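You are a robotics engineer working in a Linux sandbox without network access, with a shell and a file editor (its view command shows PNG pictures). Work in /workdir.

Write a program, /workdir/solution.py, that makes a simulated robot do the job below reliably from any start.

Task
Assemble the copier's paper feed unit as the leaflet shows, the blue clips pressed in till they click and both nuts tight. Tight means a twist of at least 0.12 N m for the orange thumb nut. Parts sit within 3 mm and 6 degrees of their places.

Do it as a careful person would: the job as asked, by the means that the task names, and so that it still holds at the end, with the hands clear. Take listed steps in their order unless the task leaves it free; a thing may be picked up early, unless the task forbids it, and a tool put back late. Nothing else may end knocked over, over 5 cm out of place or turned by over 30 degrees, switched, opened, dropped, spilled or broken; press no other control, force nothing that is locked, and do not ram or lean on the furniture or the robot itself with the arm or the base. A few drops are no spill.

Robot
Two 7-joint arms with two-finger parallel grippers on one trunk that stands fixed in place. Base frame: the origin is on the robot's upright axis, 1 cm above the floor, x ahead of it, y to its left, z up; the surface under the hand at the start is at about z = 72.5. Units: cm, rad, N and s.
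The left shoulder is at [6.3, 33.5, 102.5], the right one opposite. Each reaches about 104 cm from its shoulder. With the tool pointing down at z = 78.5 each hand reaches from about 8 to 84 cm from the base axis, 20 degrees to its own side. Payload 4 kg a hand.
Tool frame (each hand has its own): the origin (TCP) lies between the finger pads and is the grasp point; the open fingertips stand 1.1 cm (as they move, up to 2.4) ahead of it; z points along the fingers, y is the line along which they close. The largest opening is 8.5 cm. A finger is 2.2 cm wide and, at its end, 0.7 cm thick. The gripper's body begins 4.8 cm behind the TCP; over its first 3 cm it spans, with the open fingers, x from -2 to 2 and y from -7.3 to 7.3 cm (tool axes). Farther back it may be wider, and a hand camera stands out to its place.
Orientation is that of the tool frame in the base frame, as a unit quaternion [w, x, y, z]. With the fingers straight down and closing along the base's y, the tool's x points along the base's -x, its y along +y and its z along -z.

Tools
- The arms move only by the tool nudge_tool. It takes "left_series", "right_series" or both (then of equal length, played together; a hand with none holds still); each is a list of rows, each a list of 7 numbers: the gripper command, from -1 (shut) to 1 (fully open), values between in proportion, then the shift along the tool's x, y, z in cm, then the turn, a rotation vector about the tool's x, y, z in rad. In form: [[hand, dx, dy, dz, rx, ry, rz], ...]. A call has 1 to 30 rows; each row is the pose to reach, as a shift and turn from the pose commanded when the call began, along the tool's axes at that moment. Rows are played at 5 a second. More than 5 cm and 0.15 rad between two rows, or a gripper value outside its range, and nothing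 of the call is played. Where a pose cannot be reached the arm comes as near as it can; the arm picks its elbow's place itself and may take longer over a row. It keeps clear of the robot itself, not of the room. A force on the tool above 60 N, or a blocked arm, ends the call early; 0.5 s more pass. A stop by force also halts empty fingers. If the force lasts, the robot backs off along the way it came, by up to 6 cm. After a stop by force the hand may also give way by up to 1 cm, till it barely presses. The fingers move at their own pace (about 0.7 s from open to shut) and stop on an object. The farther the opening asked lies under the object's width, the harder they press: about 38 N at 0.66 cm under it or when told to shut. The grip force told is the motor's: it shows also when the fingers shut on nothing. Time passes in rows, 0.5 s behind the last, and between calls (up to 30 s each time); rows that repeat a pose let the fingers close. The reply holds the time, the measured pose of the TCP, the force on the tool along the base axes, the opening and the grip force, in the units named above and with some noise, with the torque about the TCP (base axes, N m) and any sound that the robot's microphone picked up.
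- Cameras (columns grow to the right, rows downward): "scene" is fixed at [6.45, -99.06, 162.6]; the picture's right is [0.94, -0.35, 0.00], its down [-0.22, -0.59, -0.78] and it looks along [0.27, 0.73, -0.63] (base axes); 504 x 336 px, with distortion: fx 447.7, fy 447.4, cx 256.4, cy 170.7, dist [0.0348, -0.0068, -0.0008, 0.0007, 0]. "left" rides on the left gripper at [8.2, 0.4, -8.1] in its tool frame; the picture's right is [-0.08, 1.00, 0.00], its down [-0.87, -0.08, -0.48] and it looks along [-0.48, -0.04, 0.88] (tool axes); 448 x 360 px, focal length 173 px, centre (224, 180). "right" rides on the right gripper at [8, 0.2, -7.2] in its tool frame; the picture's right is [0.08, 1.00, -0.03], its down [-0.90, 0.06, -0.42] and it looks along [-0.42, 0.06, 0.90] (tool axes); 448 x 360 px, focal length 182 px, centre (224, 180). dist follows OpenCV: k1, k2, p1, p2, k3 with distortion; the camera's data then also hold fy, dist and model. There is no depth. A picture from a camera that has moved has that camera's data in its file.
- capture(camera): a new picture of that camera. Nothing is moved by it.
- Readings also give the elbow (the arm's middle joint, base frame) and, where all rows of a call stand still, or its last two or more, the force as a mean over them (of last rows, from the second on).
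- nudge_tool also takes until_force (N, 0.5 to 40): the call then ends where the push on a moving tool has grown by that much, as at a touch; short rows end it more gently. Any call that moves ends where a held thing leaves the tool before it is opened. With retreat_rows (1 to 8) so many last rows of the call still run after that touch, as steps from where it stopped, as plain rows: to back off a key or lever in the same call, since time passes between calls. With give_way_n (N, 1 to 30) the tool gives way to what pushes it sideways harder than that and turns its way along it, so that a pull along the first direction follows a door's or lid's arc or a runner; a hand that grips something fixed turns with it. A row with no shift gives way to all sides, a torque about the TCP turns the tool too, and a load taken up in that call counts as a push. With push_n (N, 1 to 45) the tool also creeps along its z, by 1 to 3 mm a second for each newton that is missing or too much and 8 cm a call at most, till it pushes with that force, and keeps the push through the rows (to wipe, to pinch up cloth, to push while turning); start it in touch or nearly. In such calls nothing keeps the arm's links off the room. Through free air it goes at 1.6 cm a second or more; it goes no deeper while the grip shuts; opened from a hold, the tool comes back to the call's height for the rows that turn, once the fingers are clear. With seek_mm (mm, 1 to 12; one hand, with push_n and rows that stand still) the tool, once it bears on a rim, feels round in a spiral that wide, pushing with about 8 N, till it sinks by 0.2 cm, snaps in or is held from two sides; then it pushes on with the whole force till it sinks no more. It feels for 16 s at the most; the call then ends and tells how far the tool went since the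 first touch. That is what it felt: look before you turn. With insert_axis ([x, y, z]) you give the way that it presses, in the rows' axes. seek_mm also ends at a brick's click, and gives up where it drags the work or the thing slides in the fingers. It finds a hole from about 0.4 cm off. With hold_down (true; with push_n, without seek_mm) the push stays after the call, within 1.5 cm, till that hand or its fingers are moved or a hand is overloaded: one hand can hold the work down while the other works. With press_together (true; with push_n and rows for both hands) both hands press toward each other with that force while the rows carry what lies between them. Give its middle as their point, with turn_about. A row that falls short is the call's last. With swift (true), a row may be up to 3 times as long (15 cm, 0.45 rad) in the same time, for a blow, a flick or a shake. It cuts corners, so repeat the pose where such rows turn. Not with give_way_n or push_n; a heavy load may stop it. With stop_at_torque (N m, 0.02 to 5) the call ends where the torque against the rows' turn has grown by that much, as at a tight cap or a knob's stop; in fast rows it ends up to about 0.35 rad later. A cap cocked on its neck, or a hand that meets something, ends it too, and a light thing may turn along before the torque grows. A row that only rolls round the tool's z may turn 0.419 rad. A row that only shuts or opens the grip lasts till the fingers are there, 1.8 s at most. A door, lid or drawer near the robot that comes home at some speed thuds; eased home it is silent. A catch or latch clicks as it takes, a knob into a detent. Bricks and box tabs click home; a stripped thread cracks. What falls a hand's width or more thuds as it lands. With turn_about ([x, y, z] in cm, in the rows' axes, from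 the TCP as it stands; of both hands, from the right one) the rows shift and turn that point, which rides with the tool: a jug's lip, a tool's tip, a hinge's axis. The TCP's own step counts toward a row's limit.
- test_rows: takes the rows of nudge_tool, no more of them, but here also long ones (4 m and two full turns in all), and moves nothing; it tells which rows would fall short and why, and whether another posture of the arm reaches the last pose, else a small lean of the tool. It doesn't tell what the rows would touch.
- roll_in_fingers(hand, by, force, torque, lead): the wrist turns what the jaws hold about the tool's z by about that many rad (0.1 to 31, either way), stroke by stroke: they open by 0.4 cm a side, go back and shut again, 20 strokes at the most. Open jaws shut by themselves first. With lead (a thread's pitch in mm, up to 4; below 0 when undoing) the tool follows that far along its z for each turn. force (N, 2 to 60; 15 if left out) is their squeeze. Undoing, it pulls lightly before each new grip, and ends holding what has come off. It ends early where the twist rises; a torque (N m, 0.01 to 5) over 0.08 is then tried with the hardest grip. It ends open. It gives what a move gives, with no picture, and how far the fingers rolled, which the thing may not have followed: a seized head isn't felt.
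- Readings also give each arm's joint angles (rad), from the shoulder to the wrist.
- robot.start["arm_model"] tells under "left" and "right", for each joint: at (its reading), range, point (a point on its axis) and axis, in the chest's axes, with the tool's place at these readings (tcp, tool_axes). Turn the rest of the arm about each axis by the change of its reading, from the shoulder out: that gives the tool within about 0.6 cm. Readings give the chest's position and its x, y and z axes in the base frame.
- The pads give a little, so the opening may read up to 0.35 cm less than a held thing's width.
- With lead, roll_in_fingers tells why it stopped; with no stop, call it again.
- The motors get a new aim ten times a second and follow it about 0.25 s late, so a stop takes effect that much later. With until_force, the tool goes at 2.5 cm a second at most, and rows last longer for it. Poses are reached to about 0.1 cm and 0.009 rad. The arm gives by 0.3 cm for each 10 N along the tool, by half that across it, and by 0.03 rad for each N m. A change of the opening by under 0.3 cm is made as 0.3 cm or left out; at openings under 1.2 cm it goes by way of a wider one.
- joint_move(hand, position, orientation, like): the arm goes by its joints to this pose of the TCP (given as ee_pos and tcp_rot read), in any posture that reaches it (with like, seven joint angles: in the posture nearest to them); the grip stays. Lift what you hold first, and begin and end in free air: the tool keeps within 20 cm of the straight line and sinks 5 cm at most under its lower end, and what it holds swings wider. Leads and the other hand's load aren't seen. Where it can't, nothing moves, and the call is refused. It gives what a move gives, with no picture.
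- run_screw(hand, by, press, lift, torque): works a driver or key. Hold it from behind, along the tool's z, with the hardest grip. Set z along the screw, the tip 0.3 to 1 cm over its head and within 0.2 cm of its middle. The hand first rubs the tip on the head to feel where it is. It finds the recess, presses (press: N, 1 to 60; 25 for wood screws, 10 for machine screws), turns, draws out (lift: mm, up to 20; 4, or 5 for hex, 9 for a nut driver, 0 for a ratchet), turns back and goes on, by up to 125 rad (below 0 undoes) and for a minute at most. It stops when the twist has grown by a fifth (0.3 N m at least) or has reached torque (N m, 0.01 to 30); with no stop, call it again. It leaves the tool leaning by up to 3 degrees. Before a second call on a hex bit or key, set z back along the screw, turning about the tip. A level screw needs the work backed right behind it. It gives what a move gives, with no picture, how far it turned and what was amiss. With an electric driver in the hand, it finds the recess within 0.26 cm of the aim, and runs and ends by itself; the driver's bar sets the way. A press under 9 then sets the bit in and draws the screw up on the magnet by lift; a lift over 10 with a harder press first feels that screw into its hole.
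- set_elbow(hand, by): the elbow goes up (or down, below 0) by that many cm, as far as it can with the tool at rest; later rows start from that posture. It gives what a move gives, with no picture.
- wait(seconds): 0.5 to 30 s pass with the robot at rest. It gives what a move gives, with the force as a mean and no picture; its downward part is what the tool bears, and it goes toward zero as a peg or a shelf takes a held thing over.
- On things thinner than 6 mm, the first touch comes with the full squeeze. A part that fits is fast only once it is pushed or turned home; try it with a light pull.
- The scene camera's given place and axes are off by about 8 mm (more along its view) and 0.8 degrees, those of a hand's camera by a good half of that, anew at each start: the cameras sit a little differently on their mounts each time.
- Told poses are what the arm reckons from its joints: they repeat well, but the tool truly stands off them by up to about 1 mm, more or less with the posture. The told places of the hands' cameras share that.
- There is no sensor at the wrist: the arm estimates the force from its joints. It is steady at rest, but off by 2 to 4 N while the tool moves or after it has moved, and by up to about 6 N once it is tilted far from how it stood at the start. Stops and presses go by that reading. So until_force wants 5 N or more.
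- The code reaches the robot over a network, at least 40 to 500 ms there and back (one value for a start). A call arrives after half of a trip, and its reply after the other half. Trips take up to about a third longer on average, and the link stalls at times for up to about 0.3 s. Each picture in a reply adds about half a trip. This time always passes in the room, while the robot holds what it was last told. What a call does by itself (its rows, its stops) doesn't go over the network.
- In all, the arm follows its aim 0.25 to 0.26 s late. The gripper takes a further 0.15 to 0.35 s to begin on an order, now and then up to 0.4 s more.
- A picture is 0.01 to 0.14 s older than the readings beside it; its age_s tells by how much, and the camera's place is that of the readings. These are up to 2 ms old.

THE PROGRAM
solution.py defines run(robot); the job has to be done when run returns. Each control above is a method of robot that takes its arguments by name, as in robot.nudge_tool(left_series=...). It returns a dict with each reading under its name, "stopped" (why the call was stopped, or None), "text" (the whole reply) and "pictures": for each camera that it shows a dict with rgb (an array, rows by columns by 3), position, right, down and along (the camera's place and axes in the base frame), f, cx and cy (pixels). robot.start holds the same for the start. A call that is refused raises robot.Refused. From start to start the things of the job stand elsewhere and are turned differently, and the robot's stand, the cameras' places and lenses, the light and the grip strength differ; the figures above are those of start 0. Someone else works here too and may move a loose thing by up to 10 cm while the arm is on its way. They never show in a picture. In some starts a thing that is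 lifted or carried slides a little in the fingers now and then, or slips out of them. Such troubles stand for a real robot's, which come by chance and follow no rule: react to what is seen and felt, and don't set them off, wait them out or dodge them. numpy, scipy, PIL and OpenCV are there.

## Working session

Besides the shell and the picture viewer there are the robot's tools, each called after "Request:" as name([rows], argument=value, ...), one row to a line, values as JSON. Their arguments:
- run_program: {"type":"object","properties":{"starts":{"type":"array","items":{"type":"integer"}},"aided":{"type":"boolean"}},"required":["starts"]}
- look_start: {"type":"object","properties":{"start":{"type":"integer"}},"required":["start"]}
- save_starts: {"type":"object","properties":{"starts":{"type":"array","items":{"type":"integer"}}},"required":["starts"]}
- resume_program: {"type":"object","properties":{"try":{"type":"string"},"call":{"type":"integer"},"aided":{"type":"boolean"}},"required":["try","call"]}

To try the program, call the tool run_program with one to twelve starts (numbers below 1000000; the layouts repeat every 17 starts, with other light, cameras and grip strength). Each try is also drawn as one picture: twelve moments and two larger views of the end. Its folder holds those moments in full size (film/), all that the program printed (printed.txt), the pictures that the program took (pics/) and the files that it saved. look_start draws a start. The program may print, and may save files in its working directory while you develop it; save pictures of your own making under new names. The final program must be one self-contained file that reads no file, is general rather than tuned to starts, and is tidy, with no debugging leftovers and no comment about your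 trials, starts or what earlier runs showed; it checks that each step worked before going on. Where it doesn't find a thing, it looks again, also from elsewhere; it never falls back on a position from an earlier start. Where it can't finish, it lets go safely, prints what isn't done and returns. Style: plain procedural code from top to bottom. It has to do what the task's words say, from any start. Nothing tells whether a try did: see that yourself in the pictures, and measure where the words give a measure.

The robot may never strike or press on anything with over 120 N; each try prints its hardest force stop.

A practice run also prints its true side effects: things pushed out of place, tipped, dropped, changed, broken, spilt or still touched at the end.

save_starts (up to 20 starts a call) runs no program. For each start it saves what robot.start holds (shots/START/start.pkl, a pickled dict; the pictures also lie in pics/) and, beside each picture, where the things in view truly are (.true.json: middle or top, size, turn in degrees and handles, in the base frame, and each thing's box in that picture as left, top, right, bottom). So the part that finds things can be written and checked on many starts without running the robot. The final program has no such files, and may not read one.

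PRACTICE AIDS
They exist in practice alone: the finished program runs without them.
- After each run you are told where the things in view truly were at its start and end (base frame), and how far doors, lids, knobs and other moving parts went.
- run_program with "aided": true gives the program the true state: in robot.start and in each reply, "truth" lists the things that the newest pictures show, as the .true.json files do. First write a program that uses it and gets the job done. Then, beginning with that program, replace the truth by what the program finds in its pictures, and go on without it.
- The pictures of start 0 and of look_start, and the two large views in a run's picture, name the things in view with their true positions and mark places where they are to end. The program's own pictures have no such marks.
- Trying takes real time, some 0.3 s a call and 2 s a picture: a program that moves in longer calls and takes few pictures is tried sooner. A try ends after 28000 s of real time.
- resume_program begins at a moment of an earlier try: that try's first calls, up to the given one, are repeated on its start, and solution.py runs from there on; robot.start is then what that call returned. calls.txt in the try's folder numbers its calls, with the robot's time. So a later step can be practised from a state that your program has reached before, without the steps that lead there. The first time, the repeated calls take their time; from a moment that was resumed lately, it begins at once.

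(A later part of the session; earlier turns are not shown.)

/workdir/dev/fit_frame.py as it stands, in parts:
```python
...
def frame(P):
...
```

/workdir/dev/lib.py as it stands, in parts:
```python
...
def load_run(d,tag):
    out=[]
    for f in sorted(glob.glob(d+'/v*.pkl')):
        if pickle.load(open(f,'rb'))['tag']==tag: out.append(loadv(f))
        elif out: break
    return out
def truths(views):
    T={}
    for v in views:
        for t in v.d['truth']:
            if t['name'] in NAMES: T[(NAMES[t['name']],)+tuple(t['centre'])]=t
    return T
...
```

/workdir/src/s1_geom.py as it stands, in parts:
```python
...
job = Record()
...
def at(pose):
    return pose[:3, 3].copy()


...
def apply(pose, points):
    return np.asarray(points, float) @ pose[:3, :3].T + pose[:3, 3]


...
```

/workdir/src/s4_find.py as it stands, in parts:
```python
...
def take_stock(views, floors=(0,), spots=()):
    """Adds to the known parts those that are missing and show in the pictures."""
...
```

```bash
cd /workdir && cat src/s3_move.py
```

```text
# ---------------------------------------------------------------- moving

UPPER_ARM, FOREARM, WRIST_RANGE = 42.1, 31.4, (25.0, 73.0)
TABLE = 74.0  # a first guess at the height of the work


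class Setback(Exception):
    """A step did not work and has to be tried anew."""


def reading(arm, name):
    return np.array(job.reply[arm.name + "_" + name], float)


def measured(arm):
    pose = shift(reading(arm, "ee_pos"))
    pose[:3, :3] = Rotation.from_quat(np.roll(reading(arm, "tcp_rot"), -1)).as_matrix()
    return pose


def wrist(arm, pose):
    """Where the wrist stands from the shoulder."""
    return apply(pose, -30.9 * Z) - arm.shoulder


def twist(arm, pose):
    """About how far the wrist is rolled from the middle of its range."""
    return -arm.side * heading(wrist(arm, pose) @ pose[:3, :3])


def across(arm, pose):
    """How far the arm is swung across the chest."""
    return -arm.side * heading(wrist(arm, pose))


def bend(arm, pose):
    """How far the wrist is bent at least, wherever the elbow stands. Near zero, the wrist may flip over."""
    out = wrist(arm, pose)
    forearm = np.clip((out @ out + FOREARM ** 2 - UPPER_ARM ** 2) / (2 * FOREARM * norm(out)), -1, 1)
    return np.arccos(np.clip(pose[:3, 2] @ unit(out), -1, 1)) - np.arccos(forearm)


def in_range(arm, pose):
    return (WRIST_RANGE[0] + 0.3 < norm(wrist(arm, pose)) < WRIST_RANGE[1] - 0.3 and 0.15 < bend(arm, pose) < 1.85
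            and abs(twist(arm, pose)) < 2.85 - 0.5 * max(lean_of(pose) - 0.3, 0) and across(arm, pose) < 1.25)


def split(arm, pose):
    """The tool's position and lean, and the wrist's roll."""
    return np.r_[at(pose), swing(-Z, pose[:3, 2]), twist(arm, pose)]


def eased(arm, pose):
    """The pose, moved level where the wrist would be too near the shoulder or too far from it."""
    out = wrist(arm, pose)
    near, far = np.sqrt(np.maximum(np.square(WRIST_RANGE) - out[2] ** 2, 0))
    return shift(unit(out * [1, 1, 0]) * (np.clip(norm(out[:2]), near, far) - norm(out[:2]))) @ pose


def joined(arm, x):
    pose = eased(arm, nudged(x) @ DOWN)
    return pose @ turn(Z * arm.side * (x[6] - twist(arm, pose)))


def whole_turns(angle):
    return 2 * np.pi * round(angle / (2 * np.pi))


def path(arm, corners, step=4.5, turn_step=0.14, start=None):
    """Poses at most a step apart that lead through the corners without rolling the wrist past its stop."""
    poses = [arm.pose if start is None else start]
    marks = [split(arm, pose) for pose in poses + corners]
    if start is None:
        marks[0][6] += whole_turns(reading(arm, "joint angles")[6] - marks[0][6])
    for a, b, corner in zip(marks, marks[1:], corners):
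        if norm(b[:2] - a[:2]) < 6 and abs(b[6] - a[6]) > 5.9:
            b[6] -= whole_turns(b[6] - a[6])
        count = int(norm(b[:3] - a[:3]) / step) + 1
        for _ in range(8):
            leg = [joined(arm, x) for x in np.linspace(a, b, count + 1)[1:-1]] + [corner]
            moves = inv(poses[-1:] + leg[:-1]) @ leg
            excess = max(max(norm(at(move)) / step, angle_of(move) / turn_step) for move in moves)
            if excess <= 1:
                break
            count = min(int(count * excess) + 1, 150)
        poses += leg
    return poses[1:]


def series(arm, poses):
    grip = float(np.clip(arm.opening / 4.25 - 1, -1, 1))
    steps = inv(arm.pose) @ np.array(poses)
    return {arm.name + "_series": [[grip, *at(step).tolist(), *turn_of(step).tolist()] for step in steps]}


def play(arm, poses, **options):
    """Moves the tool through the poses and tells whether it got to the last one.

    arm.pose is the commanded pose, from which the next rows count; it is kept true by the noisy readings.
    """
    for first in range(0, len(poses), 21):
        batch = poses[first:first + 21]
        job.reply = job.robot.nudge_tool(**series(arm, batch), **options)
        job.sounds += str(job.reply.get("heard") or "")
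        stopped, error = job.reply["stopped"] or "", inv(batch[-1]) @ measured(arm)
        reached = not stopped and norm(at(error)) < 0.4 and angle_of(error) < 0.04
        if "row's line" in stopped and len(batch) > 1:
            way = unit(at(batch[-1]) - at(batch[-2]))
            arm.pose = shift(way * (way @ (at(measured(arm)) - at(batch[-1])))) @ batch[-1]
        elif reached and "push_n" not in options:
            free = not options and norm(at(batch[-1]) - at(arm.pose)) > 0.9
            trust = 0.3 if norm(at(error)) < 0.12 else 0.85 * free
            arm.pose = batch[-1] @ nudged(np.r_[trust * at(error), min(trust, 0.3) * turn_of(error)])
        else:
            arm.pose = measured(arm)
        if arm.held and reading(arm, "gripper_width") < arm.width - 0.25:
            raise Setback(f"the {arm.held.kind} slipped")
        if not reached:
            return False
    return True


def glide(arm, goal, step=4.5, **options):
    return play(arm, path(arm, [goal], step), **options)


def set_opening(arm, opening):
    arm.opening = opening
    play(arm, [arm.pose] * 2)
    return float(reading(arm, "gripper_width"))


def gap_between(shape, pose, thing):
    """About how far a placed shape is from a thing, up to 2 cm."""
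    gap = 2.0
    for a, b, change in ((shape, thing.shape, inv(thing.pose) @ pose), (thing.shape, shape, inv(pose) @ thing.pose)):
        points = apply(change, a.points)
        points = points[((points > b.low - 2) & (points < b.high + 2)).all(1)]
        gap = min(gap, outside(b, points).min()) if len(points) else gap
    return gap


def fits(shape, pose, margin, but=None):
    """Whether a placed shape keeps clear of everything."""
    return all(gap_between(shape, pose, thing) > margin + thing.slack
               for thing in [job.room, job.frame, job.fixtures] + job.parts if thing is not but)


def hand_fits(arm, pose, opening, margin, but=None):
    opening = round(opening, 1)
    if opening not in arm.shapes:
        arm.shapes[opening] = make_shape(arm_solids(opening, at(arm.told_mount)), 0.8)
        arm.shapes[opening].points = np.r_[arm.shapes[opening].points, arm.shapes[opening].corners]
    return fits(arm.shapes[opening], pose, margin, but or arm.held)


def detour(part, start, goal):
    """Points, if any are needed, that lead a carried part round the frame rather than over it."""
    def cost(points):
        way = apply(inv(job.frame.pose), [at(start), *points, at(goal)])[:, :2]
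        over = (abs(np.linspace(way[:-1], way[1:], 40)) < [wide, 7]).all(2).mean(0)
        return norm(way[1:] - way[:-1], axis=1) @ (1 + 6 * over) + 3 * len(points)

    wide = 10 + 0.6 * part.shape.high[0]
    ring = apply(job.frame.pose, grid([-wide - 2.5, 0, wide + 2.5], [-9, 9], [0]))
    return min((points for count in range(3) for points in product(ring, repeat=count)), key=cost)


def route(arm, goal, start=None):
    """The corners of the way to a pose: up, across as low as is clear, and down."""
    origin = arm.pose if start is None else start
    by = detour(arm.held, origin, goal) if arm.held else ()
    now = reading(arm, "gripper_width")
    openings = [arm.width] if arm.held else np.linspace(arm.opening, now, int(abs(now - arm.opening) / 3 + 1.9))
    for level in job.frame.pose[2, 3] + np.array([6, 8, 10, 12, 14, 18, 22]):
        corners = [eased(arm, shift(Z * max(0, level - pose[2, 3])) @ pose)
                   for pose in (origin, *(shift(point) @ attitude(goal) for point in by), goal)]
        if all(hand_fits(arm, pose, opening, 0.7)
               and (not arm.held or fits(arm.held.shape, pose @ arm.in_hand, 0.7, arm.held))
               for pose in path(arm, corners, 2, start=start)[len(path(arm, corners[:1], 2, start=start)):]
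               for opening in openings):
            break
    return corners[int(level <= origin[2, 3]):len(corners) - int(level <= goal[2, 3])] + [goal]


def reachable(arm, corners):
    if min(bend(arm, pose) for pose in path(arm, corners, 8, 0.3)) < 0.08:
        return False
    try:
        return "fall short" not in job.robot.test_rows(**series(arm, path(arm, corners, 40, 1.3)))["text"]
    except job.robot.Refused:
        return False


def follow(arm, corners):
    """Moves through free air and tells whether the tool got there."""
    arrived = play(arm, path(arm, corners))
    if job.reply["stopped"]:
        arm.failed.append(corners[-1])
        job.frame_known = False
        raise Setback(f"the {arm.name} arm met something")
    return arrived


def travel(arm, goal):
    if not any(follow(arm, route(arm, goal)) for _ in range(2)):
        arm.failed.append(goal)
        raise Setback(f"the {arm.name} hand fell short")


def try_travel(arm, goal):
    corners = in_range(arm, goal) and route(arm, goal)
    return corners and reachable(arm, corners) and follow(arm, corners)


def contorted(arm):
    angles = reading(arm, "joint angles")
    return max(abs(angles[[0, 2, 4]])) > 1.75 or angles[1] < -0.3 or angles[5] < 0


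def park(arm):
    """Takes the hand aside, and there gives the arm its ordinary posture."""
    if norm(at(arm.pose) - at(arm.home)) > 1:
        play(arm, path(arm, route(arm, arm.home)))
    if contorted(arm):
        log("contorted", arm.name, reading(arm, "joint angles"))
        with suppress(job.robot.Refused):
            job.reply = job.robot.joint_move(hand=arm.name, position=at(arm.home).tolist(), orientation=[0, 1, 0, 0],
                                             like=[-0.4, 0.35, 0, 1.7, 0, 1.1, 0.4])
            arm.pose = measured(arm)
        log("now", reading(arm, "joint angles"), at(arm.pose), job.reply["stopped"])


def make_room(arm):
    for other in job.arms:
        if other is not arm or contorted(arm):
            park(other)


def viewpoint(arm, target, yaw, lean, distance, aside=0.0):
    """The tool's pose from which its camera sees the target clear of the fingers."""
    sight = unit(np.array([-0.3, aside, 0.95]))
    return shift(target) @ turn(Z * yaw) @ DOWN @ turn(-Y * lean) @ shift(-at(arm.mount) - distance * sight)


# ---------------------------------------------------------------- calibration

def set_frame(pose, scale):
    job.scale = scale
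    job.frame = Record(pose=pose, slack=0, shape=make_shape(frame_solids(), 0.25, scale))
    job.room = Record(pose=pose, slack=0, shape=make_shape(room_solids(), 4, scale))
    job.fixtures = Record(pose=pose, slack=0.15, shape=make_shape(fixture_solids(), 0.5, scale))


def fit_frame(arm, views, spread, reaches):
    """Fits the camera's mount and the frame's pose and size to pictures taken from several sides."""
    mount, pose = arm.mount, job.frame.pose

    def frame_pose(x):
        return pose @ shift(x[6:9]) @ turn(Z * x[9])

    def place(x):
        to_camera, sized = inv(mount @ nudged(x)), frame_pose(x) @ np.diag([1 + x[10]] * 3 + [1])
        return [to_camera] + [to_camera @ inv(view.tool) @ shift(slack) @ sized
                              for view, slack in zip(views, x[11:].reshape(-1, 3))]

    x, agree = adjust([(views[0], finger_outline)] + [(view, frame_outline) for view in views], place,
                      [0.2, 0.2, 0.3] + [0.015] * 3 + spread + [0.02] * 3 * len(views), reaches)
    arm.mount = mount @ nudged(x)
    set_frame(frame_pose(x), job.scale * (1 + x[10]))
    return agree[1:]


def white_balance(views):
    """The gains that make the frame's steel plate grey."""
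    tints = []
    for view in views:
        seen = apply(inv(camera(view)) @ job.frame.pose, grid(span(4, 0.5), 1.8 + span(2, 0.5), [0.6]))
        colours = sample(view.image, pixels(view, seen)[None])[0][in_sight(view, seen)]
        tints += [c.mean() / c for c in colours if 40 < c.min() and c.max() < 235]
    return np.median(tints, 0).astype(np.float32) if tints else np.ones(3, np.float32)


def calibrate(arm, spread):
    """Looks at the frame from all sides; tells whether the pictures agree with it."""
    make_room(arm)
    arm.opening, views = 8.5, []
    for yaw, lean, distance in ((0, 0.05, 25), (0, 0.35, 24), (0.8, 0.1, 21), (1.57, 0.25, 23), (3.14, -0.3, 22),
                                (3.14, 0.1, 23), (4.7, -0.05, 22)):
        if try_travel(arm, viewpoint(arm, at(job.frame.pose) + 2 * Z, arm.side * yaw, lean, distance)):
            views.append(snap(arm))
            fit_frame(arm, views, spread, [10, 8, 6, 4, 3, 2])
    if len(views) < 3:
        return False
    arm.balance = arm.balance * white_balance(views)
    return np.median(fit_frame(arm, views, spread, [2, 1.5, 1.5])) > 0.6


def set_up(robot):
    job.robot, job.reply, job.arms, job.parts = robot, robot.start, [], []
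    job.sounds, job.setbacks, job.trouble, job.frame_known = "", 0, "it took too many moves", False
    set_frame(shift([-40, 0, 80]), 0.96)
    for name, side in (("right", -1), ("left", 1)):
        arm = Record(name=name, side=side, opening=8.5, balance=np.ones(3, np.float32), held=None,
                     shapes={}, failed=[])
        arm.pose = measured(arm)
        arm.mount = arm.told_mount = inv(arm.pose) @ told_pose(robot.start["pictures"][name])
        arm.shoulder = (np.array(robot.start["arm_model"][name]["point"][1]) @ robot.start["chest axes"]
                        + robot.start["chest position"])
        arm.home = shift(arm.shoulder + [38, side * 16.5, -3]) @ turn(Z * np.pi) @ DOWN
        job.arms.append(arm)
        mount_from_fingers(snap(arm))


def find_frame():
    """Finds the frame, and by it learns how both hand cameras sit. The known parts move along with it."""
    (right, left), before = job.arms, job.frame.pose
    for x, y in ((55, -5), (45, 10), (65, 10), (45, -20), (65, -20), (55, 0)):
        agree, pose = spot_frame(snap(right), TABLE)
        if agree > 0.55:
            set_frame(pose, job.scale)
            if calibrate(right, [1, 1, 1, 0.05, 0.04]) and calibrate(left, [0.1, 0.1, 0.1, 0.005, 0.001]):
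                break
        make_room(right)
        try_travel(right, viewpoint(right, [x, y, TABLE], -np.pi / 2, 0, 32))
    else:
        set_frame(before, job.scale)
        raise Setback("the frame is not to be seen")
    job.shapes = {kind: make_shape(solids, 0.25 if kind in LONG else 0.14, job.scale)
                  for kind, solids in part_solids().items()}
    for part in job.parts:
        part.pose = job.frame.pose @ inv(before) @ part.pose
    job.frame_known, job.last_seen = True, at(job.frame.pose)
```

```bash
cd /workdir && cat src/s4_find.py
```

```text
# ---------------------------------------------------------------- finding the parts

CELL = 0.15
MAP_X, MAP_Y = span(54, CELL), span(25, CELL) - 3
UPRIGHT, ON_HEAD, ON_END, ON_SIDE = 0 * X, np.pi * X, np.pi / 2 * X, np.pi / 2 * Y
RESTS = {  # how each kind can lie, best first, with the turn about the vertical after which it looks the same
    "spring": [(UPRIGHT, 0), (ON_END, np.pi)],
    "pad": [(UPRIGHT, np.pi), (ON_END, 2 * np.pi), (ON_HEAD, np.pi)],
    "bearing": [(UPRIGHT, np.pi), (ON_END, 2 * np.pi), (ON_SIDE, 2 * np.pi), (ON_HEAD, np.pi)],
    "green shaft": [(UPRIGHT, 2 * np.pi)],
    "black shaft": [(UPRIGHT, 2 * np.pi)],
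    "clip": [(UPRIGHT, np.pi), (1.68 * Y, 2 * np.pi), (ON_HEAD, np.pi), (2.11 * X, 2 * np.pi)],
    "guide": [(UPRIGHT, np.pi)],
    "nut": [(UPRIGHT, 0), (ON_END, 2 * np.pi), (ON_HEAD, 0)],
}
CUES = {  # what gives a kind away from above: a likeness, the solids that have it and their height; the least match
    "green shaft": ("green", "green", 3.0, 6.0),
    "black shaft": ("black", "black", 3.0, 6.0),
    "guide": ("pale", "grey", 1.2, 15.0),
    "clip": ("blue", "blue", 0.8, 0.8),
    "nut": ("orange", "orange", 1.0, 1.2),
    "pad": ("warm", "cork", 1.3, 6.0),
    "bearing": ("glint", "white", 1.3, 2.8),
    "spring": ("glint", "steel", 0.8, 1.0),
}


def edge_maps(view, colour):
    """For 16 outward directions: how much each pixel looks like an edge, or like the rim of a colour."""
    if ("edges", colour) not in view.maps:
        image = view.image if colour is None else likeness(view, colour)
        gx, gy = (cv2.Sobel(image, cv2.CV_32F, d, 1 - d) / 8 for d in (1, 0))
        slopes = [cv2.addWeighted(gx, np.cos(a), gy, np.sin(a), 0) for a in np.arange(8) * np.pi / 8]
        if colour is None:
            strength = np.sqrt(np.einsum("kijc,kijc->kij", slopes, slopes) / 3)
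            strength = np.maximum(strength - np.roll(strength, 4, 0), 0)
            maps = np.tile(strength / (strength + 7), (2, 1, 1))
        else:
            maps = np.clip(3 * np.r_[slopes, -np.array(slopes)], 0, 1)
        view.maps["edges", colour] = np.pad((255 * maps).astype(np.uint8), ((0, 0), (40, 40), (40, 40)))
    return view.maps["edges", colour]


def match(shape, pose, view, offsets, screens):
    """How well the shape matches the picture when it is shifted by each offset: about its matching outline, in cm."""
    to_camera = inv(camera(view))
    edge = outline(shape, view, to_camera @ pose, screens)
    middle = apply(to_camera, at(pose))
    moves = pixels(view, apply(to_camera, at(pose) + offsets)) - pixels(view, middle)
    reach = min(int(np.abs(moves).max()) + 1, 40)
    u, v = np.round(edge.uv).astype(int).T + 40 - reach
    weight = (edge.length * middle[2] / view.f).astype(np.float32)
    score = np.zeros((2 * reach + 1,) * 2, np.float32)
    for colour in [None] + [c for c in set(edge.colours) if likeness(view, c) is not None]:
        k = weight > 0 if colour is None else edge.rim & (edge.colours == colour)
        windows = np.lib.stride_tricks.sliding_window_view(edge_maps(view, colour), score.shape, (1, 2))
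        direction = np.round(heading(edge.normal[k].T) * 8 / np.pi).astype(int) % 16
        score += np.tensordot(weight[k], windows[direction, v[k], u[k]], 1) / 255 - 0.25 * weight[k].sum()
    return sample(score, (moves + reach)[None])[0]


def overlap(shape, pose, view, colour):
    """How far a small part's silhouette and the patch of its colour coincide, from 0 to 1."""
    placed = inv(camera(view)) @ pose
    rays = at(placed) + grid(span(2, 0.1), span(2, 0.1), [0])
    rays = rays[in_sight(view, rays)]
    u, v = np.round(pixels(view, rays)).astype(int).T
    inside, coloured = blocked(shape, apply(inv(placed), 2 * rays), at(inv(placed))), likeness(view, colour)[v, u] > 0.2
    return (inside & coloured).sum() / max((inside | coloured).sum(), 1)


def refine(shape, pose, views, spread, reaches=(3, 2, 1.5), screens=()):
    """The pose near a given one that fits the pictures best, its match, and the share of its outline that agrees."""
    def moved(x):
        return shift(x[:3]) @ turned(pose, x[3:])

    def trace(view, placed):
        return outline(shape, view, placed, screens)

    to_cameras = [inv(camera(view)) for view in views]
    x, agree = adjust([(view, trace) for view in views], lambda x: to_cameras @ moved(x), spread, reaches)
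    score = np.mean([match(shape, moved(x), view, np.zeros((1, 3)), screens) for view in views])
    if "blue" in shape.by_colour:
        score += 15 * np.mean([max(overlap(shape, moved(x), view, "blue") - 0.6, 0) for view in views])
    return Record(pose=moved(x), score=score, agree=agree.mean())


def best(fits):
    return max(fits, key=lambda fit: fit.score)


def neighbours(spot, radius, but=None):
    """The frame and the known parts near a spot."""
    return [thing for thing in [job.frame] + job.parts if thing is not but
            and outside(thing.shape, apply(inv(thing.pose), [spot]))[0] < radius]


def sweep(shape, poses, views, offsets, screens=()):
    """Each pose, shifted by the offset at which it matches best."""
    scores = [sum(match(shape, pose, view, offsets, screens) for view in views) for pose in poses]
    return [Record(pose=shift(offsets[s.argmax()]) @ pose, score=s.max()) for pose, s in zip(poses, scores)]


def clutter(shape, pose, view, screens):
    """The share of a part's surroundings that is neither plain board nor a known thing."""
    angle, eye = np.arange(24) * np.pi / 12, at(camera(view))
    ring = at(pose) + (shape.high.max() * 1.4 + 0.6) * np.c_[np.cos(angle), np.sin(angle), 0 * angle]
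    for screen in screens:
        ring = ring[~blocked(screen.shape, apply(inv(screen.pose), 2 * ring - eye), apply(inv(screen.pose), eye), 0.3)]
    seen = apply(inv(camera(view)), ring)
    u, v = pixels(view, seen[in_sight(view, seen, 0.3)]).astype(int).T
    return np.maximum(likeness(view, "pale"), likeness(view, "black"))[v, u].sum() / len(angle)


def recognise(kind, spot, views, known=()):
    """The best way to explain the pictures by a part of this kind that rests at a spot, or is near a known pose."""
    shape, screens, size = job.shapes[kind], neighbours(spot, 4), job.shapes[kind].high.max()
    offsets = grid(span(1, 0.1), span(1, 0.1), np.arange(-0.6, 1.1, 0.2))
    guesses = []
    for rest, period in RESTS[kind]:
        middle = shift(spot - Z * apply(turn(rest), shape.corners)[:, 2].min())
        count = int(period / max(0.22 / size, 0.05)) + 1
        tried = sweep(shape, [middle @ turn(Z * k * period / count) @ turn(rest) for k in range(count)], views,
                      offsets, screens)
        guesses += [t for k, t in enumerate(tried) if t is best([t, tried[k - 1], tried[(k + 1) % count]])]
    guesses = sorted(guesses, key=lambda guess: -guess.score)[:2 + len(RESTS[kind])]
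    fit = best(refine(shape, guess.pose, views, [0.3, 0.3, 0.2, 1e-4, 1e-4, 0.2], (4, 3, 2, 1.5), screens)
               for guess in guesses)
    if kind != "spring":
        if kind in LONG:
            tilted = [guess.pose @ turn(Y * pitch) for guess in guesses for pitch in span(0.36, 0.06)]
        else:
            tilted = [turned(guess.pose, turn(Z * k * np.pi / 3)[:3, 0] * 0.35 / size)
                      for guess in guesses for k in range(6)]
        guesses += sweep(shape, [*known, *tilted], views, grid(*[span(0.35 + 0.05 * size, 0.1)] * 3), screens)
        leaning = best(refine(shape, guess.pose, views, [0.3] * 6, (4, 3, 2, 2, 1.5), screens)
                       for guess in sorted(guesses, key=lambda guess: -guess.score)[:3])
        fit = leaning if leaning.score > 1.1 * fit.score + 0.2 else fit
    if "shaft" in kind:
        fit.pose = fit.pose @ turn(-X * np.arctan2(fit.pose[2, 1], fit.pose[2, 2]))
    if CUES[kind][0] == "glint":
        fit.score -= 10 * min(clutter(shape, fit.pose, view, screens) for view in views)
    return Record(kind=kind, shape=shape, seat=None, slack=0.15, **vars(fit))


def clarity(view, points):
    """How well a picture shows each point: best from near and from above."""
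    seen = apply(inv(camera(view)), points)
    u, v = pixels(view, seen).T
    inside = ramp(np.minimum(np.minimum(v, view.centre[1] + 28 - v), view.centre[0] - abs(u - view.centre[0])), 0, 20)
    return inside * (20 * (camera(view)[2, 3] - points[:, 2]) / (seen ** 2).sum(1)) ** 3


def plan_map(views, colour, height):
    """A colour's likeness on a level above the board, seen from above."""
    points = apply(job.frame.pose, grid(MAP_X, MAP_Y, [height]))
    total, weights = 0, 1e-3
    for view in views:
        weight = clarity(view, points).reshape(len(MAP_X), -1)
        uv = pixels(view, apply(inv(camera(view)), points)).reshape(len(MAP_X), -1, 2)
        total, weights = total + weight * sample(likeness(view, colour), uv), weights + weight
    return (total / weights).astype(np.float32)


def covers(thing, spots, margin):
    """Which spots lie over or under a thing."""
    corners = apply(inv(job.frame.pose) @ thing.pose, thing.shape.corners)[:, :2].astype(np.float32)
    middle, size, angle = cv2.minAreaRect(corners)
    local = apply(turn(-Z * np.radians(angle)) @ inv(job.frame.pose @ shift([*middle, 0])), spots)
    return (abs(local[:, :2]) < np.array(size) / 2 + margin).all(1)


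def likely_spots(kind, views, count, floor):
    """The spots, at a height above the board, on which a part of this kind seems to rest and no known part does."""
    cue, colour, height, _ = CUES[kind]
    body, cells = job.shapes[kind].by_colour[colour], apply(job.frame.pose, grid(MAP_X, MAP_Y, [floor]))
    like, vivid = plan_map(views, cue, floor + height), cue in ("green", "blue", "orange")
    for part in job.parts:
        if part.kind == kind or (part.seat is None and not vivid):
            like[covers(part, cells, 0.5).reshape(like.shape)] = 0
    if floor == 0 and cue in ("black", "pale", "glint"):
        like[covers(job.frame, cells, 0.5).reshape(like.shape)] = 0
    if cue == "glint":
        dull = np.maximum(plan_map(views, "pale", height), plan_map(views, "black", height))
        like *= 1 - cv2.dilate(cv2.morphologyEx(dull, cv2.MORPH_OPEN, np.ones((31, 1))), np.ones((3, 3)))
    size = span(body.high[:2].max() + 1.5, CELL)
    score = 0
    for yaw in np.arange(0, np.pi, 0.5 / body.high.max()):
        gap = outside(body, apply(turn(Z * yaw), grid(size, size, [body.low[2] * 0.7 + body.high[2] * 0.3])))
        inner, outer = gap < 0.05, (gap > 0.3) & (gap < 1.0)
        kernel = (inner / inner.sum() - outer / outer.sum()).reshape(len(size), -1)
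        score = np.maximum(score, cv2.filter2D(like, -1, kernel))
    score, spots = (score * ((MAP_Y > -22) & ((MAP_Y < 18) | (abs(MAP_X[:, None]) > 24)))).ravel(), []
    while len(spots) < count and score.max() > 0.04:
        spots.append(cells[score.argmax()])
        score[norm(cells - spots[-1], axis=1) < max(1.5, body.high.max() + 0.3)] = 0
    return spots


def clearest(views, spot):
    ranked = sorted(((clarity(view, spot[None])[0], view) for view in views), key=lambda pair: -pair[0])
    return [view for clear, view in ranked[:3] if clear >= 0.1 * ranked[0][0]]


def take_stock(views, floors=(0,), spots=()):
    """Adds to the known parts those that are missing and show in the pictures."""
    for kind, (_, _, _, least) in CUES.items():
        missing = len(SEATS[kind]) - sum(part.kind == kind for part in job.parts)
        if missing and views:
            likely = [spot for floor in floors for spot in likely_spots(kind, views, missing + 2, floor)]
            found = [recognise(kind, spot, clearest(views, spot)) for spot in [*likely, *spots]]
            for part in sorted(found, key=lambda part: -part.score):
                if missing and part.score > least and not neighbours(at(part.pose), 0.25):
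                    job.parts.append(part)
                    missing -= 1
            log("stock", kind, sorted([round(float(p.score), 1) for p in found])[::-1][:6], missing)


def look_at(arm, target, distance, asides=(0.0,), lean=0.0):
    """Pictures of a place, taken from the first side that the hand can reach; none if there is no such side."""
    make_room(arm)
    arm.opening = 8.5
    for more, yaw in product((0, -0.25, 0.25, -0.5, 0.5), (np.pi, arm.side * np.pi / 2, -arm.side * np.pi / 2, 0)):
        poses = [viewpoint(arm, target, yaw, lean + more, distance, aside) for aside in asides]
        if all(in_range(arm, pose) and hand_fits(arm, pose, 8.5, 0.8) for pose in poses) and try_travel(arm, poses[0]):
            return [snap(arm)] + [snap(arm) for pose in poses[1:] if try_travel(arm, pose)]
    return []


def survey():
    """Finds all the loose parts anew."""
    views = []
    for arm in job.arms[::-1]:
        for x, rows in ((7, (-17, -3, 11)), (21, (11, -3, -17)), (35, (-17, -3, 11))):
            for y in rows:
                views += look_at(arm, apply(job.frame.pose, [-arm.side * x, y, 0]), 22)
    job.parts = [part for part in job.parts if part.seat is not None]
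    take_stock(views)


def nearest_arms(spot):
    return sorted(job.arms, key=lambda arm: norm(spot - arm.shoulder))


def look_closely(spot, distance, aside):
    """Two pictures of a spot, by the nearer hand if it can."""
    for arm, farther in product(nearest_arms(spot), (0, 3, 7)):
        views = look_at(arm, spot, distance + farther, (-aside, aside))
        if views:
            return views
    return []


def loose(kind):
    return [part for part in job.parts if part.kind == kind and part.seat is None]


def loose_neighbours(part, radius):
    return [other for other in neighbours(at(part.pose), radius, part)
            if other is not job.frame and other.seat is None and other.kind not in LONG]


def forget(part):
    job.parts, job.last_seen = [other for other in job.parts if other is not part], at(part.pose)


def below(spot):
    return np.r_[spot[:2], job.frame.pose[2, 3]]


def inspect(part):
    """Looks closely at a loose part and gives it as it lies now. After a setback, it also looks round the part."""
    views = look_closely(at(part.pose), 15.5 + 0.3 * part.shape.high.max(), 0.15 if part.kind == "spring" else 0.28)
    forget(part)
    seen = views and recognise(part.kind, below(at(part.pose)), views, [part.pose])
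    log("inspect", part.kind, job.count, seen and (apply(inv(job.frame.pose), at(seen.pose)).round(2).tolist(), rest_of(seen), round(float(np.degrees(np.arccos(seen.pose[2, 2])))), round(float(seen.score), 1), round(float(seen.agree), 2), truly(seen)))
    if not seen or seen.score < CUES[part.kind][3]:
        raise Setback(f"the {part.kind} is not where it was")
    job.parts.append(seen)
    if job.setbacks:
        for other in loose_neighbours(seen, 5):
            forget(other)
        take_stock(views)
    return seen


def search(kind):
    """Looks for a missing part: round where it was last seen, then everywhere, then closely in and on the frame."""
    if job.setbacks < 3:
        take_stock([view for ahead in (-6, 6) for view in look_closely(below(job.last_seen) + X * ahead, 23, 0.25)])
    if not loose(kind):
        survey()
    if not loose(kind):
        views = [view for spot in apply(job.frame.pose, grid([-7, 7], [-5, 2], [2]))
                 for view in look_closely(spot, 21, 0.2)]
        spots = {"glint": grid(span(12, 2), span(6, 2), [0.3]), "pale": grid(span(6, 2), span(6, 2), [3, 4.5, 6])}
        take_stock(views, (0.6, 2.2, 3.8, 5.4), apply(job.frame.pose, spots.get(CUES[kind][0], np.zeros((0, 3)))))
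    if not loose(kind):
        raise Setback(f"no {kind} is to be seen")
```

```bash
cd /workdir && cat src/s5_plan.py; cd dev; cat dbg.py ed.py rep.sh lib.py t_rec.py t_plan.py
```

```text
# ---------------------------------------------------------------- choosing a grip

PINCHES = {  # best first: closing axis, width, the point between the pads, how far the tips may go past it
    "spring": [(Y, 1.32, (0, 0, 0.15), 0.55)],
    "pad": [(Y, 1.8, (0, 0, 0), 0.45), (X, 4.0, (0, 0, 0), 0.45)],
    "bearing": [(X, 1.51, (0, 0, 0.2), 0.6), (Y, 2.2, (0, 0, 0.2), 0.6), (Z, 1.8, (0, 0, 0), 0.4)],
    "green shaft": [(Y, 2.58, (0.4, 0, 0), 0.8), (Y, 0.8, (3.7, 0, 0), 0.9)],
    "black shaft": [(Y, 0.8, (1.0, 0, 0), 1.0), (Y, 2.58, (4.2, 0, 0), 0.8), (Y, 0.8, (-1.5, 0, 0), 1.0)],
    "clip": [(Y, 1.76, (0, 0, 0.65), 0.65), (Y, 3.0, (0, 0, -0.24), 0.4), (X, 1.36, (0, 0, -0.24), 0.4),
             (Z, 1.92, (0, 0, 0), 0.4)],
    "guide": [(Y, 0.38, (x, 0, 0.35), 0.42) for x in (0, -2, 2)],
    "nut": [(Y, 1.98, (0, 0, 0.3), 0.5)],
}
HOVER = 5.0


def symmetries(kind):
    if kind in ROUND:
        return [turn(Z * k * np.pi / 6) for k in range(12)]
    if "shaft" in kind:
        return [turn(X * roll) for roll in (0, -0.2, 0.2, -0.4, 0.4)]
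    return [np.eye(4), turn(Z * np.pi)]


def grips(part, pinches, leans):
    """The ways to take a part as it lies: for each, the tool's pose in the part's axes with the tips at the point."""
    found = []
    for (rank, (axis, width, point, depth)), same in product(enumerate(pinches), symmetries(part.kind)):
        axis, down = same[:3, :3] @ axis, -part.pose[2, :3]
        signs = SIDES if "shaft" in part.kind or axis[2] else [1]
        for sign, lean in product(signs, np.unique(np.outer(SIDES, leans))):
            if abs(axis @ down) < 0.45:
                pose, along = shift(job.scale * np.array(point)), unit(down - axis * (axis @ down))
                pose[:3, :3] = np.c_[np.cross(sign * axis, along), sign * axis, along]
                if along[2] < -0.9 and "shaft" not in part.kind:
                    pose = turned(pose, swing(along, -Z))
                pose = backed(pose @ turn(Y * lean), fingertip(width * job.scale) + 0.35 * abs(np.sin(2 * lean)))
                found.append(Record(pose=pose, width=width * job.scale, depth=depth * job.scale, cost=0.3 * rank))
    return found


def effort(arm, pose):
    """How awkward a pose is for an arm."""
    stretch = norm(wrist(arm, pose))
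    failures = sum(norm(at(pose) - at(other)) < 8 and angle_of(inv(pose) @ other) < 0.65 for other in arm.failed)
    return (2 * lean_of(pose) + max(abs(twist(arm, pose)) - 1.8, 0) + 3 * max(across(arm, pose) - 0.85, 0)
            + 0.02 * stretch + 0.15 * max(stretch - 68, 0) + 2 * max(0.5 - bend(arm, pose), 0) + 2 * failures)


def bites(arm, part, grip):
    """The tool's poses in the part's axes, deepest first, at which the open fingers find room round it."""
    fingers, found = make_shape(finger_solids(grip.width + 0.1), 0.4), []
    if hand_fits(arm, backed(part.pose @ grip.pose, HOVER - grip.depth), 8.5, 0.4):
        asides = [0] + [-0.3, 0.3, -0.6, 0.6] * (part.kind not in ROUND)
        for depth, aside in product(np.arange(grip.depth, 0.05, -0.07), asides):
            pose = grip.pose @ shift([aside, 0, depth])
            if gap_between(fingers, part.pose @ pose, part) > 0.04:
                found += [(abs(aside) / 2 - depth - spare / 3, pose, spare) for spare in (1.0, 0.5)]
    return (bite for _, *bite in sorted(found, key=lambda bite: bite[0])
            if hand_fits(arm, part.pose @ bite[0], grip.width + bite[1], 0.1, part))


def plan_move(part, targets, pinches, leans):
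    """The easiest hand and grip that take a part to one of the targets, each given as (pose, cost); or None."""
    options, chance = [], np.random.default_rng(job.setbacks)
    for arm, grip in product(job.arms, grips(part, pinches, leans)):
        start = part.pose @ grip.pose
        if in_range(arm, start) and in_range(arm, backed(start, HOVER)):
            ends = [(cost, pose @ same) for pose, cost in targets for same in symmetries(part.kind)]
            ends = [(cost + effort(arm, end @ grip.pose) + 0.1 * angle_of(inv(part.pose) @ end), end)
                    for cost, end in ends if lean_of(end @ grip.pose) < 1.1 and in_range(arm, end @ grip.pose)]
            ends = sorted(ends, key=lambda end: end[0])[:24]
            if ends:
                cost = grip.cost + effort(arm, start) + ends[0][0] + 0.5 * max(job.setbacks - 1, 0) * chance.random()
                options.append((cost, arm, grip, [end for _, end in ends]))
    tests = 0
    for _, arm, grip, ends in sorted(options, key=lambda option: option[0]):
        clear = ((pose, spare, end) for pose, spare in bites(arm, part, grip) for end in ends
                 if hand_fits(arm, end @ pose, grip.width + 0.6, 0.1, part))
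        for pose, spare, end in islice(clear, 2 if tests < 24 else 0):
            start, tests = part.pose @ pose, tests + 1
            laden = Record(**{**vars(arm), "held": part, "in_hand": inv(pose), "width": grip.width})
            make_room(arm)
            if reachable(arm, route(arm, backed(start, HOVER)) + [start] + route(laden, end @ pose, start)):
                return Record(arm=arm, part=part, grip=pose, width=grip.width, spare=spare, target=end)


def rest_of(part):
    """Which of its kind's ways of lying a part is nearest to."""
    return int(np.argmax([max((turn(rest) @ same)[2, :3] @ part.pose[2, :3] for same in symmetries(part.kind))
                          for rest, _ in RESTS[part.kind]]))


def later_effort(part, pose):
    """How awkward it will be to take a part by its top, if it lies on its side in this pose."""
    if abs(pose[2, 2]) > 0.9:
        return 0
    tool = shift(at(pose)) @ turn(Z * heading(pose[:, 2])) @ DOWN @ turn(Y * 0.9)
    near, far = backed(tool, 3), backed(tool, 3 + HOVER)
    return min([effort(arm, far) for arm in job.arms if in_range(arm, near) and in_range(arm, far)
                and hand_fits(arm, shift(Z * 0.7) @ near, 4, 0.2, part) and hand_fits(arm, far, 8.5, 0.7, part)],
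               default=10)


def free_places(part, rest):
    """Poses, with their costs, in which the part would lie that way on a clear patch of the board."""
    spots = apply(job.frame.pose, grid(span(33, 1), np.arange(-14, 12), [0.4]))
    room = np.min([outside(thing.shape, apply(inv(thing.pose), spots))
                   for thing in [job.frame, job.fixtures] + job.parts if thing is not part], 0)
    handy = np.mean([arm.shoulder for arm in job.arms], 0) + 40 * X
    cost = (0.5 * np.maximum(5 - room, 0) + 0.02 * norm(spots - at(part.pose), axis=1)
            + 0.03 * norm((spots - handy)[:, :2], axis=1) + 100 * (room < part.shape.high.max() + 0.5))
    height = -apply(turn(rest), part.shape.corners)[:, 2].min() - 0.4
    places = []
    for _ in range(4):
        spot = spots[cost.argmin()]
        poses = [shift(spot + Z * height) @ turn(Z * yaw) @ turn(rest) for yaw in np.arange(12) * np.pi / 6]
        places += [(pose, cost.min() + later_effort(part, pose)) for pose in poses if cost.min() < 100]
        cost[norm(spots - spot, axis=1) < 8] = 200
    return places


def plan_righting(part):
    """A move that sets the part down nearer to upright."""
    for rest, _ in RESTS[part.kind][:rest_of(part)]:
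        plan = plan_move(part, free_places(part, rest), PINCHES[part.kind], (0.55, 0.7, 0.9, 1.0))
        if plan:
            return plan


def plan_shifting(part):
    """A move that sets the part down the same way up where it is easier to take. A clip is held by its plate."""
    places = [(pose, cost + (norm(at(pose) - at(part.pose)) < 4))
              for pose, cost in free_places(part, RESTS[part.kind][rest_of(part)][0])]
    return plan_move(part, places, PINCHES[part.kind][part.kind == "clip":], (0, 0.25, 0.5, 0.75))



import pickle, time
np.set_printoptions(suppress=True, linewidth=170, precision=3)
job.count = 0
job.tag = ""
def log(*a):
    with open("log.txt", "a") as f: print("%.0f c%d" % (job.reply.get("clock", 0), job.calls), *[round(float(x), 2) if isinstance(x, (float, np.floating)) else x for x in a], file=f)
def snap(arm):
    r = job.robot.capture(camera=arm.name)
    job.count += 1
    job.truth = r.get("truth") or []
    pickle.dump(dict(pic=r["pictures"][arm.name], truth=job.truth, tag=job.tag, reply={k: v for k, v in job.reply.items() if k not in ("pictures", "truth")},
                     arm={k: v for k, v in vars(arm).items() if k not in ("held", "shapes")}, frame=(job.frame.pose, job.scale),
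                     held=arm.held and {k: v for k, v in vars(arm.held).items() if k not in ("shape", "views")},
                     parts=[{k: v for k, v in vars(p).items() if k not in ("shape", "views")} for p in job.parts]), open("v%03d.pkl" % job.count, "wb"))
    v = make_view(arm, r["pictures"][arm.name]); v.n = job.count
    return v
job.calls = 0
class Counted:
    def __init__(self, robot): self.r = robot; self.start = robot.start; self.Refused = robot.Refused
    def __getattr__(self, name):
        def f(**kw):
            job.calls += 1
            r = getattr(self.r, name)(**kw)
            if name in ("nudge_tool", "roll_in_fingers", "wait", "joint_move"):
                h = kw.get("hand") or ("left" if "left_series" in kw else "right")
                opts = {k: v for k, v in kw.items() if "series" not in k}
                extra = {k: v for k, v in r.items() if v and not k.startswith(("left_", "right_", "chest")) and "joints allow" not in k and k not in ("text", "clock", "pictures", "truth") and not k.startswith("stopped ")}
                if "as was asked" in extra.get("stopped", ""): extra["stopped"] = "touch"
                with open("moves.txt", "a") as o:
                    print(job.calls, r.get("clock"), h[0], name[:5], len(kw.get(h + "_series", [])), opts or "", np.round(apply(inv(job.frame.pose), r[h + "_ee_pos"]), 2), "F", r[h + "_wrist_force"], "w", r[h + "_gripper_width"], r[h + "_gripper_force"], "q", np.round(r[h + "_joint angles"], 1).tolist(), "E", round(r[h + "_elbow"][2]), extra or "", file=o)
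            elif name == "test_rows" and "fall short" in r["text"]:
                with open("moves.txt", "a") as o: print(job.calls, "test", r["text"][:170], file=o)
            return r
        return f

def checkpoint(tag):
    job.tag = tag
    log("==", tag, "cpu", round(time.process_time()))
NAMES={'pad spring':'spring','cork separation pad':'pad','white bearing':'bearing','green pick roller shaft':'green shaft','black transport roller shaft':'black shaft','paper guide':'guide','blue bearing clip':'clip','orange thumb nut':'nut'}
def truly(p):
    mid = apply(p.pose, (p.shape.low + p.shape.high) / 2)
    ts = [t for t in job.truth if NAMES.get(t["name"]) == p.kind]
    if not ts: return "T?"
    t = min(ts, key=lambda t: norm(t["centre"] - mid))
    return "T%s t%d" % ((t["centre"] - mid).round(1).tolist(), t["tilt"])
_survey, _run = survey, run
def survey():
    tag, job.tag = job.tag, "survey"; _survey(); job.tag = tag
def run(robot):
    _run(Counted(robot))
    log("END", [k for k in SEATS if open_seats(k)])
    if "extra" in globals(): extra()
def peek(arm):
    snap(arm)
    return [(t["name"][:6], np.round(apply(inv(job.frame.pose), t["centre"]), 1).tolist(), int(t["yaw"]), int(t["tilt"])) for t in job.truth if ("nut" in t["name"] and norm(t["centre"] - at(arm.pose)) < 6) or "guide" in t["name"]]
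def sub(f,a,b,n=1):
    f='/workdir/src/'+[x for x in __import__('os').listdir('/workdir/src') if x.startswith(f)][0]
    s=open(f).read(); assert s.count(a)>=1,(f,a); open(f,'w').write(s.replace(a,b) if n==0 else s.replace(a,b,n))
def put(f,name,text):
    """replace def name(...) by text"""
    f='/workdir/src/'+[x for x in __import__('os').listdir('/workdir/src') if x.startswith(f)][0]
    s=open(f).read(); a=s.index('\ndef %s('%name)+1; b=s.find('\n\n\n',a); b=len(s) if b<0 else b+3
    open(f,'w').write(s[:a]+(text.strip('\n')+('\n\n\n' if s[b-3:b]=='\n\n\n' else '\n') if text else '')+s[b:])
#!/bin/bash
# rep.sh RUN : short report
cd /workdir/runs
for d in $1_start*; do
  echo "$d: $(tail -1 $d/log.txt | cut -c1-60) moves $(grep -c 'plan move' $d/log.txt) minElbow $(grep -o ' E [0-9]*' $d/moves.txt | sort -k2n | head -1) $(grep -o 'hardest press[^,}]*' $d/moves.txt | tail -1) rings $(grep -c ' ring ' $d/log.txt) slid $(grep -c SLID $d/log.txt)"
  grep -h -E "SETBACK|contorted| now " $d/log.txt | cut -c1-110 | head -${2:-8} | sed 's/^/    /'
  echo "    rolls $(grep ' roll ' $d/log.txt | awk '{printf "%s%s ", $4, (/rose/?"!":(/too hard/?"h":(/None None/?"":"?")))}')"
done
import os; os.environ['OPENBLAS_NUM_THREADS']='1'
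import glob,pickle,json,time,sys
for _f in sorted(glob.glob('/workdir/src/s*.py')): exec(compile(open(_f).read(),_f,'exec'))
np.set_printoptions(suppress=True,linewidth=170,precision=3)
def sheet(ims,cols,out,W=None,H=None):
    W=W or max(i.shape[1] for i in ims); H=H or max(i.shape[0] for i in ims)
    o=np.zeros((H*((len(ims)+cols-1)//cols),W*cols,3),np.uint8)
    for k,i in enumerate(ims):
        s=min(W/i.shape[1],H/i.shape[0]); i=cv2.resize(i,(max(1,int(i.shape[1]*s)),max(1,int(i.shape[0]*s))),interpolation=cv2.INTER_AREA if s<1 else cv2.INTER_CUBIC)
        o[k//cols*H:k//cols*H+i.shape[0],k%cols*W:k%cols*W+i.shape[1]]=i
    cv2.imwrite(out,o[...,::-1])
def draw(v,items,s=4,crop=8,text=None,bare=False):
    im=cv2.resize(np.clip(v.image,0,255).astype(np.uint8),None,fx=s,fy=s,interpolation=cv2.INTER_CUBIC); allp=[]
    if bare: v=Record(**{**vars(v),'hand':make_shape([box('black',90,91,90,91,90,91)],10)})
    for shape,pose in items:
        e=outline(shape,v,inv(camera(v))@pose); allp.append(pixels(v,apply(inv(camera(v))@pose,shape.corners)))
        for p,k in zip(e.uv,e.rim): cv2.circle(im,tuple(np.round(((p+.5)*s-.5)*16).astype(int)),16,(255,0,0) if k else (0,255,0),-1,cv2.LINE_AA,4)
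    if crop and allp:
        p=np.vstack(allp); lo=np.clip(p.min(0)-crop,0,[440,350]); hi=np.maximum(p.max(0)+crop,lo+8); im=im[int(lo[1]*s):int(hi[1]*s),int(lo[0]*s):int(hi[0]*s)]
    im=im[::-1,::-1].copy()
    if text: cv2.putText(im,text,(2,int(im.shape[1]/14)),0,im.shape[1]/450,(255,0,255),max(1,int(im.shape[1]/250)),cv2.LINE_AA)
    return im
def q2T(p,q):
    M=shift(p); M[:3,:3]=Rotation.from_quat(np.roll(q,-1)).as_matrix(); return M
NAMES={'pad spring':'spring','cork separation pad':'pad','white bearing':'bearing','green pick roller shaft':'green shaft','black transport roller shaft':'black shaft','paper guide':'guide','blue bearing clip':'clip','orange thumb nut':'nut'}
def set_scale(pose,s):
    if abs(getattr(job,'_s',0)-s)>1e-3:
        job._s=s; set_frame(pose,s)
        job.shapes={k:make_shape(v,0.25 if 'shaft' in k or k=='guide' else 0.14,s) for k,v in part_solids().items()}
    job.frame.pose=job.room.pose=job.fixtures.pose=pose
def loadv(f,arms=None):
    d=pickle.load(open(f,'rb')); job.reply=d['reply']; set_scale(*d['frame']); arm=Record(**{'failed':[],**d['arm']},shapes={})
    v=make_view(arm,d['pic']); v.d=d; v.tag=d['tag']; v.n=int(f[-7:-4])
    job.parts=[Record(**p,shape=job.shapes[p['kind']]) for p in d['parts']]
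    arm.held=d['held'] and Record(**d['held'],shape=job.shapes[d['held']['kind']])
    return v
def load_run(d,tag):
    out=[]
    for f in sorted(glob.glob(d+'/v*.pkl')):
        if pickle.load(open(f,'rb'))['tag']==tag: out.append(loadv(f))
        elif out: break
    return out
def truths(views):
    T={}
    for v in views:
        for t in v.d['truth']:
            if t['name'] in NAMES: T[(NAMES[t['name']],)+tuple(t['centre'])]=t
    return T
def log(*a): print(*a)
from lib import *
# t_rec.py kind run:n (last view of the pair)
kind=sys.argv[1]; ims=[]
for a in sys.argv[2:]:
    d,ns=a.split(':'); R,s=d.split('_')
    for n in ns.split(','):
        V=[loadv('/workdir/runs/%03d_start%s/v%03d.pkl'%(int(R),s,int(n)-k)) for k in (1,0)]
        mid=np.mean([apply(camera(v),[0,-3,15]) for v in V],0)
        p=min(loose(kind),key=lambda p:norm(at(p.pose)-mid)); forget(p)
        f=recognise(kind,at(p.pose),V)
        T=min([t for k,t in truths(V).items() if k[0]==kind],key=lambda t:norm(t['centre']-at(f.pose)),default=None)
        print(a,n,'before',rest_of(p),'%.1f'%p.score,'now',rest_of(f),'%.1f %.2f'%(f.score,f.agree),at(f.pose),T and (T['centre'],T['yaw'],T['tilt']))
        for v in V:
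            ims+=[draw(v,[(f.shape,f.pose)],8)]
            P=apply(inv(camera(v)),at(f.pose)); uv=pixels(v,P); h=2.6*v.f/P[2]
            ims+=[cv2.warpAffine(np.asarray(v.d['pic']['rgb']),np.array([[-h/125,0,uv[0]+h],[0,-h/125,uv[1]+h]]),(250,250),flags=cv2.INTER_CUBIC|cv2.WARP_INVERSE_MAP)]
sheet(ims,4,'/workdir/tmp/a.png',250,250)
from lib import *
class R:
    Refused=KeyError
    def test_rows(s,**k): return dict(text='')
import lib; lib.make_room=lambda a:0; lib.log=lambda *a:0
for d in sys.argv[1:]:
    V=load_run(d,'survey'); T=truths(V); job.parts=[]; t=time.time()
    c=d+'/stock.pkl'
    if os.path.exists(c): job.parts=[Record(**p,shape=job.shapes[p['kind']]) for p in pickle.load(open(c,'rb'))]
    else: take_stock(V); pickle.dump([{k:v for k,v in vars(p).items() if k!='shape'} for p in job.parts],open(c,'wb'))
    job.robot=R(); job.setbacks=0; job.arms=[V[-1].arm,V[0].arm]
    for a in job.arms: a.pose=a.home; job.reply[a.name+'_joint angles']=[0]*7
    out=[]; t=time.time()
    for p in sorted(job.parts,key=lambda p:list(SEATS).index(p.kind)):
        s=[]
        for k in range(6):
            plan=rest_of(p)==0 and plan_move(p,[(s_,0) for s_ in open_seats(p.kind)],PINCHES[p.kind][:1],[0,-.2,.2])
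            if plan: p.pose=plan.target; p.seat=min(SEATS[p.kind], key=lambda seat: norm(at(seat_pose(seat) - plan.target))); break
            r=rest_of(p); plan=plan_righting(p) or plan_shifting(p)
            if not plan: s.append('STUCK%d@%s'%(r,apply(inv(job.frame.pose),at(p.pose)).round())); break
            p0=p.pose; p.pose=plan.target; s.append('%d>%d%s(%.1f,%.1f)'%(r,rest_of(p),plan.arm.name[0],bend(plan.arm,p0@plan.grip),bend(plan.arm,p.pose@plan.grip)))
        if s: out.append(p.kind+':'+' '.join(s))
    print(d[8:],len(job.parts),'%.0fs'%(time.time()-t),' | '.join(out),flush=True)
```

```bash
cd /workdir/dev && sed -i 's/f=recognise(kind,at(p.pose),V)/f=recognise(kind,below(at(p.pose)),V,[p.pose])/' t_rec.py && cat > t_stock.py <<'EOF'
from lib import *
import lib; lib.log=lambda *a:0
for d in sys.argv[1:]:
    V=load_run(d,'survey'); T=truths(V); job.parts=[]; t=time.time()
    take_stock(V)
    bad=[]
    for p in job.parts:
        mid=apply(p.pose,(p.shape.low+p.shape.high)/2)
        ts=[t_ for k,t_ in T.items() if k[0]==p.kind]
        e=min([norm(t_['centre']-mid) for t_ in ts],default=99)
        if e>0.3: bad.append((p.kind,round(e,2),round(p.score,1)))
    print(d[8:],len(job.parts),'%.0fs'%(time.time()-t),bad,flush=True)
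EOF
(python t_stock.py ../runs/015_start{1,1001,3} & python t_stock.py ../runs/015_start{6,7,999009}; wait)
```

```text
015_start1 15 28s []
015_start6 14 29s []
015_start7 15 28s []
015_start1001 15 30s []
015_start3 15 26s []
015_start999009 15 27s []
```

```bash
cd /workdir && grep -n stock runs/015_start6/log.txt | cut -c1-150; cd dev; cat > t_s2.py <<'EOF'
from lib import *
V=load_run(sys.argv[1],'survey'); T=truths(V); job.parts=[]
take_stock(V)
for k,t in T.items():
    if not any(p.kind==k[0] and norm(at(p.pose)-t['centre'])<1.2 for p in job.parts): print('missing',k,apply(inv(job.frame.pose),t['centre']),t['tilt'])
EOF
python t_s2.py ../runs/015_start6
```

```text
2:75 c93 stock green shaft [11.7, 5.7, 1.3] 0
3:75 c93 stock black shaft [9.5, -11.6, -6.4] 0
4:75 c93 stock guide [28.1, -0.4, 4.5] 0
5:75 c93 stock clip [3.7, 3.6, 2.2, 2.6, 3.8, 3.6] 0
6:75 c93 stock nut [2.3, 1.9, -0.3, 0.7] 0
7:75 c93 stock pad [9.6, 4.0, 1.4] 0
8:75 c93 stock bearing [4.6, 4.2, 2.2, 7.0, 0.0, 4.8] 1
9:75 c93 stock spring [0.5, 2.4, -0.7] 0
77:285 c244 stock bearing [1.6, -2.4, 1.8] 1
78:330 c301 stock green shaft [15.2, 5.6, 4.7] 0
79:330 c301 stock black shaft [8.4, -12.1, -6.5] 0
80:330 c301 stock guide [31.9, 1.5, 4.1] 0
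81:330 c301 stock clip [3.5, 3.7, 2.1, 3.0, 2.2, 2.9] 0
82:330 c301 stock nut [2.3, 2.0, 0.1, 0.3] 0
83:330 c301 stock bearing [3.1, -3.4, 3.2] 0
stock green shaft [11.2, 10.8, 10.0] 0
stock black shaft [9.5, -7.8, -10.4] 0
stock guide [28.1, 6.2, 2.0] 0
stock clip [8.0, 8.0, 7.9, 7.1, 6.9, 6.0] 0
stock nut [2.3, 1.9, 0.2, -0.7] 0
stock pad [8.7, 4.0, 1.4] 0
stock bearing [7.0, 4.8, 4.6, 4.2, 2.6, 0.0] 1
stock spring [2.4, 0.5, -0.7] 0
missing ('bearing', 35.5, -10.7, 74.8) [  0.697 -20.348   0.274] 0
```

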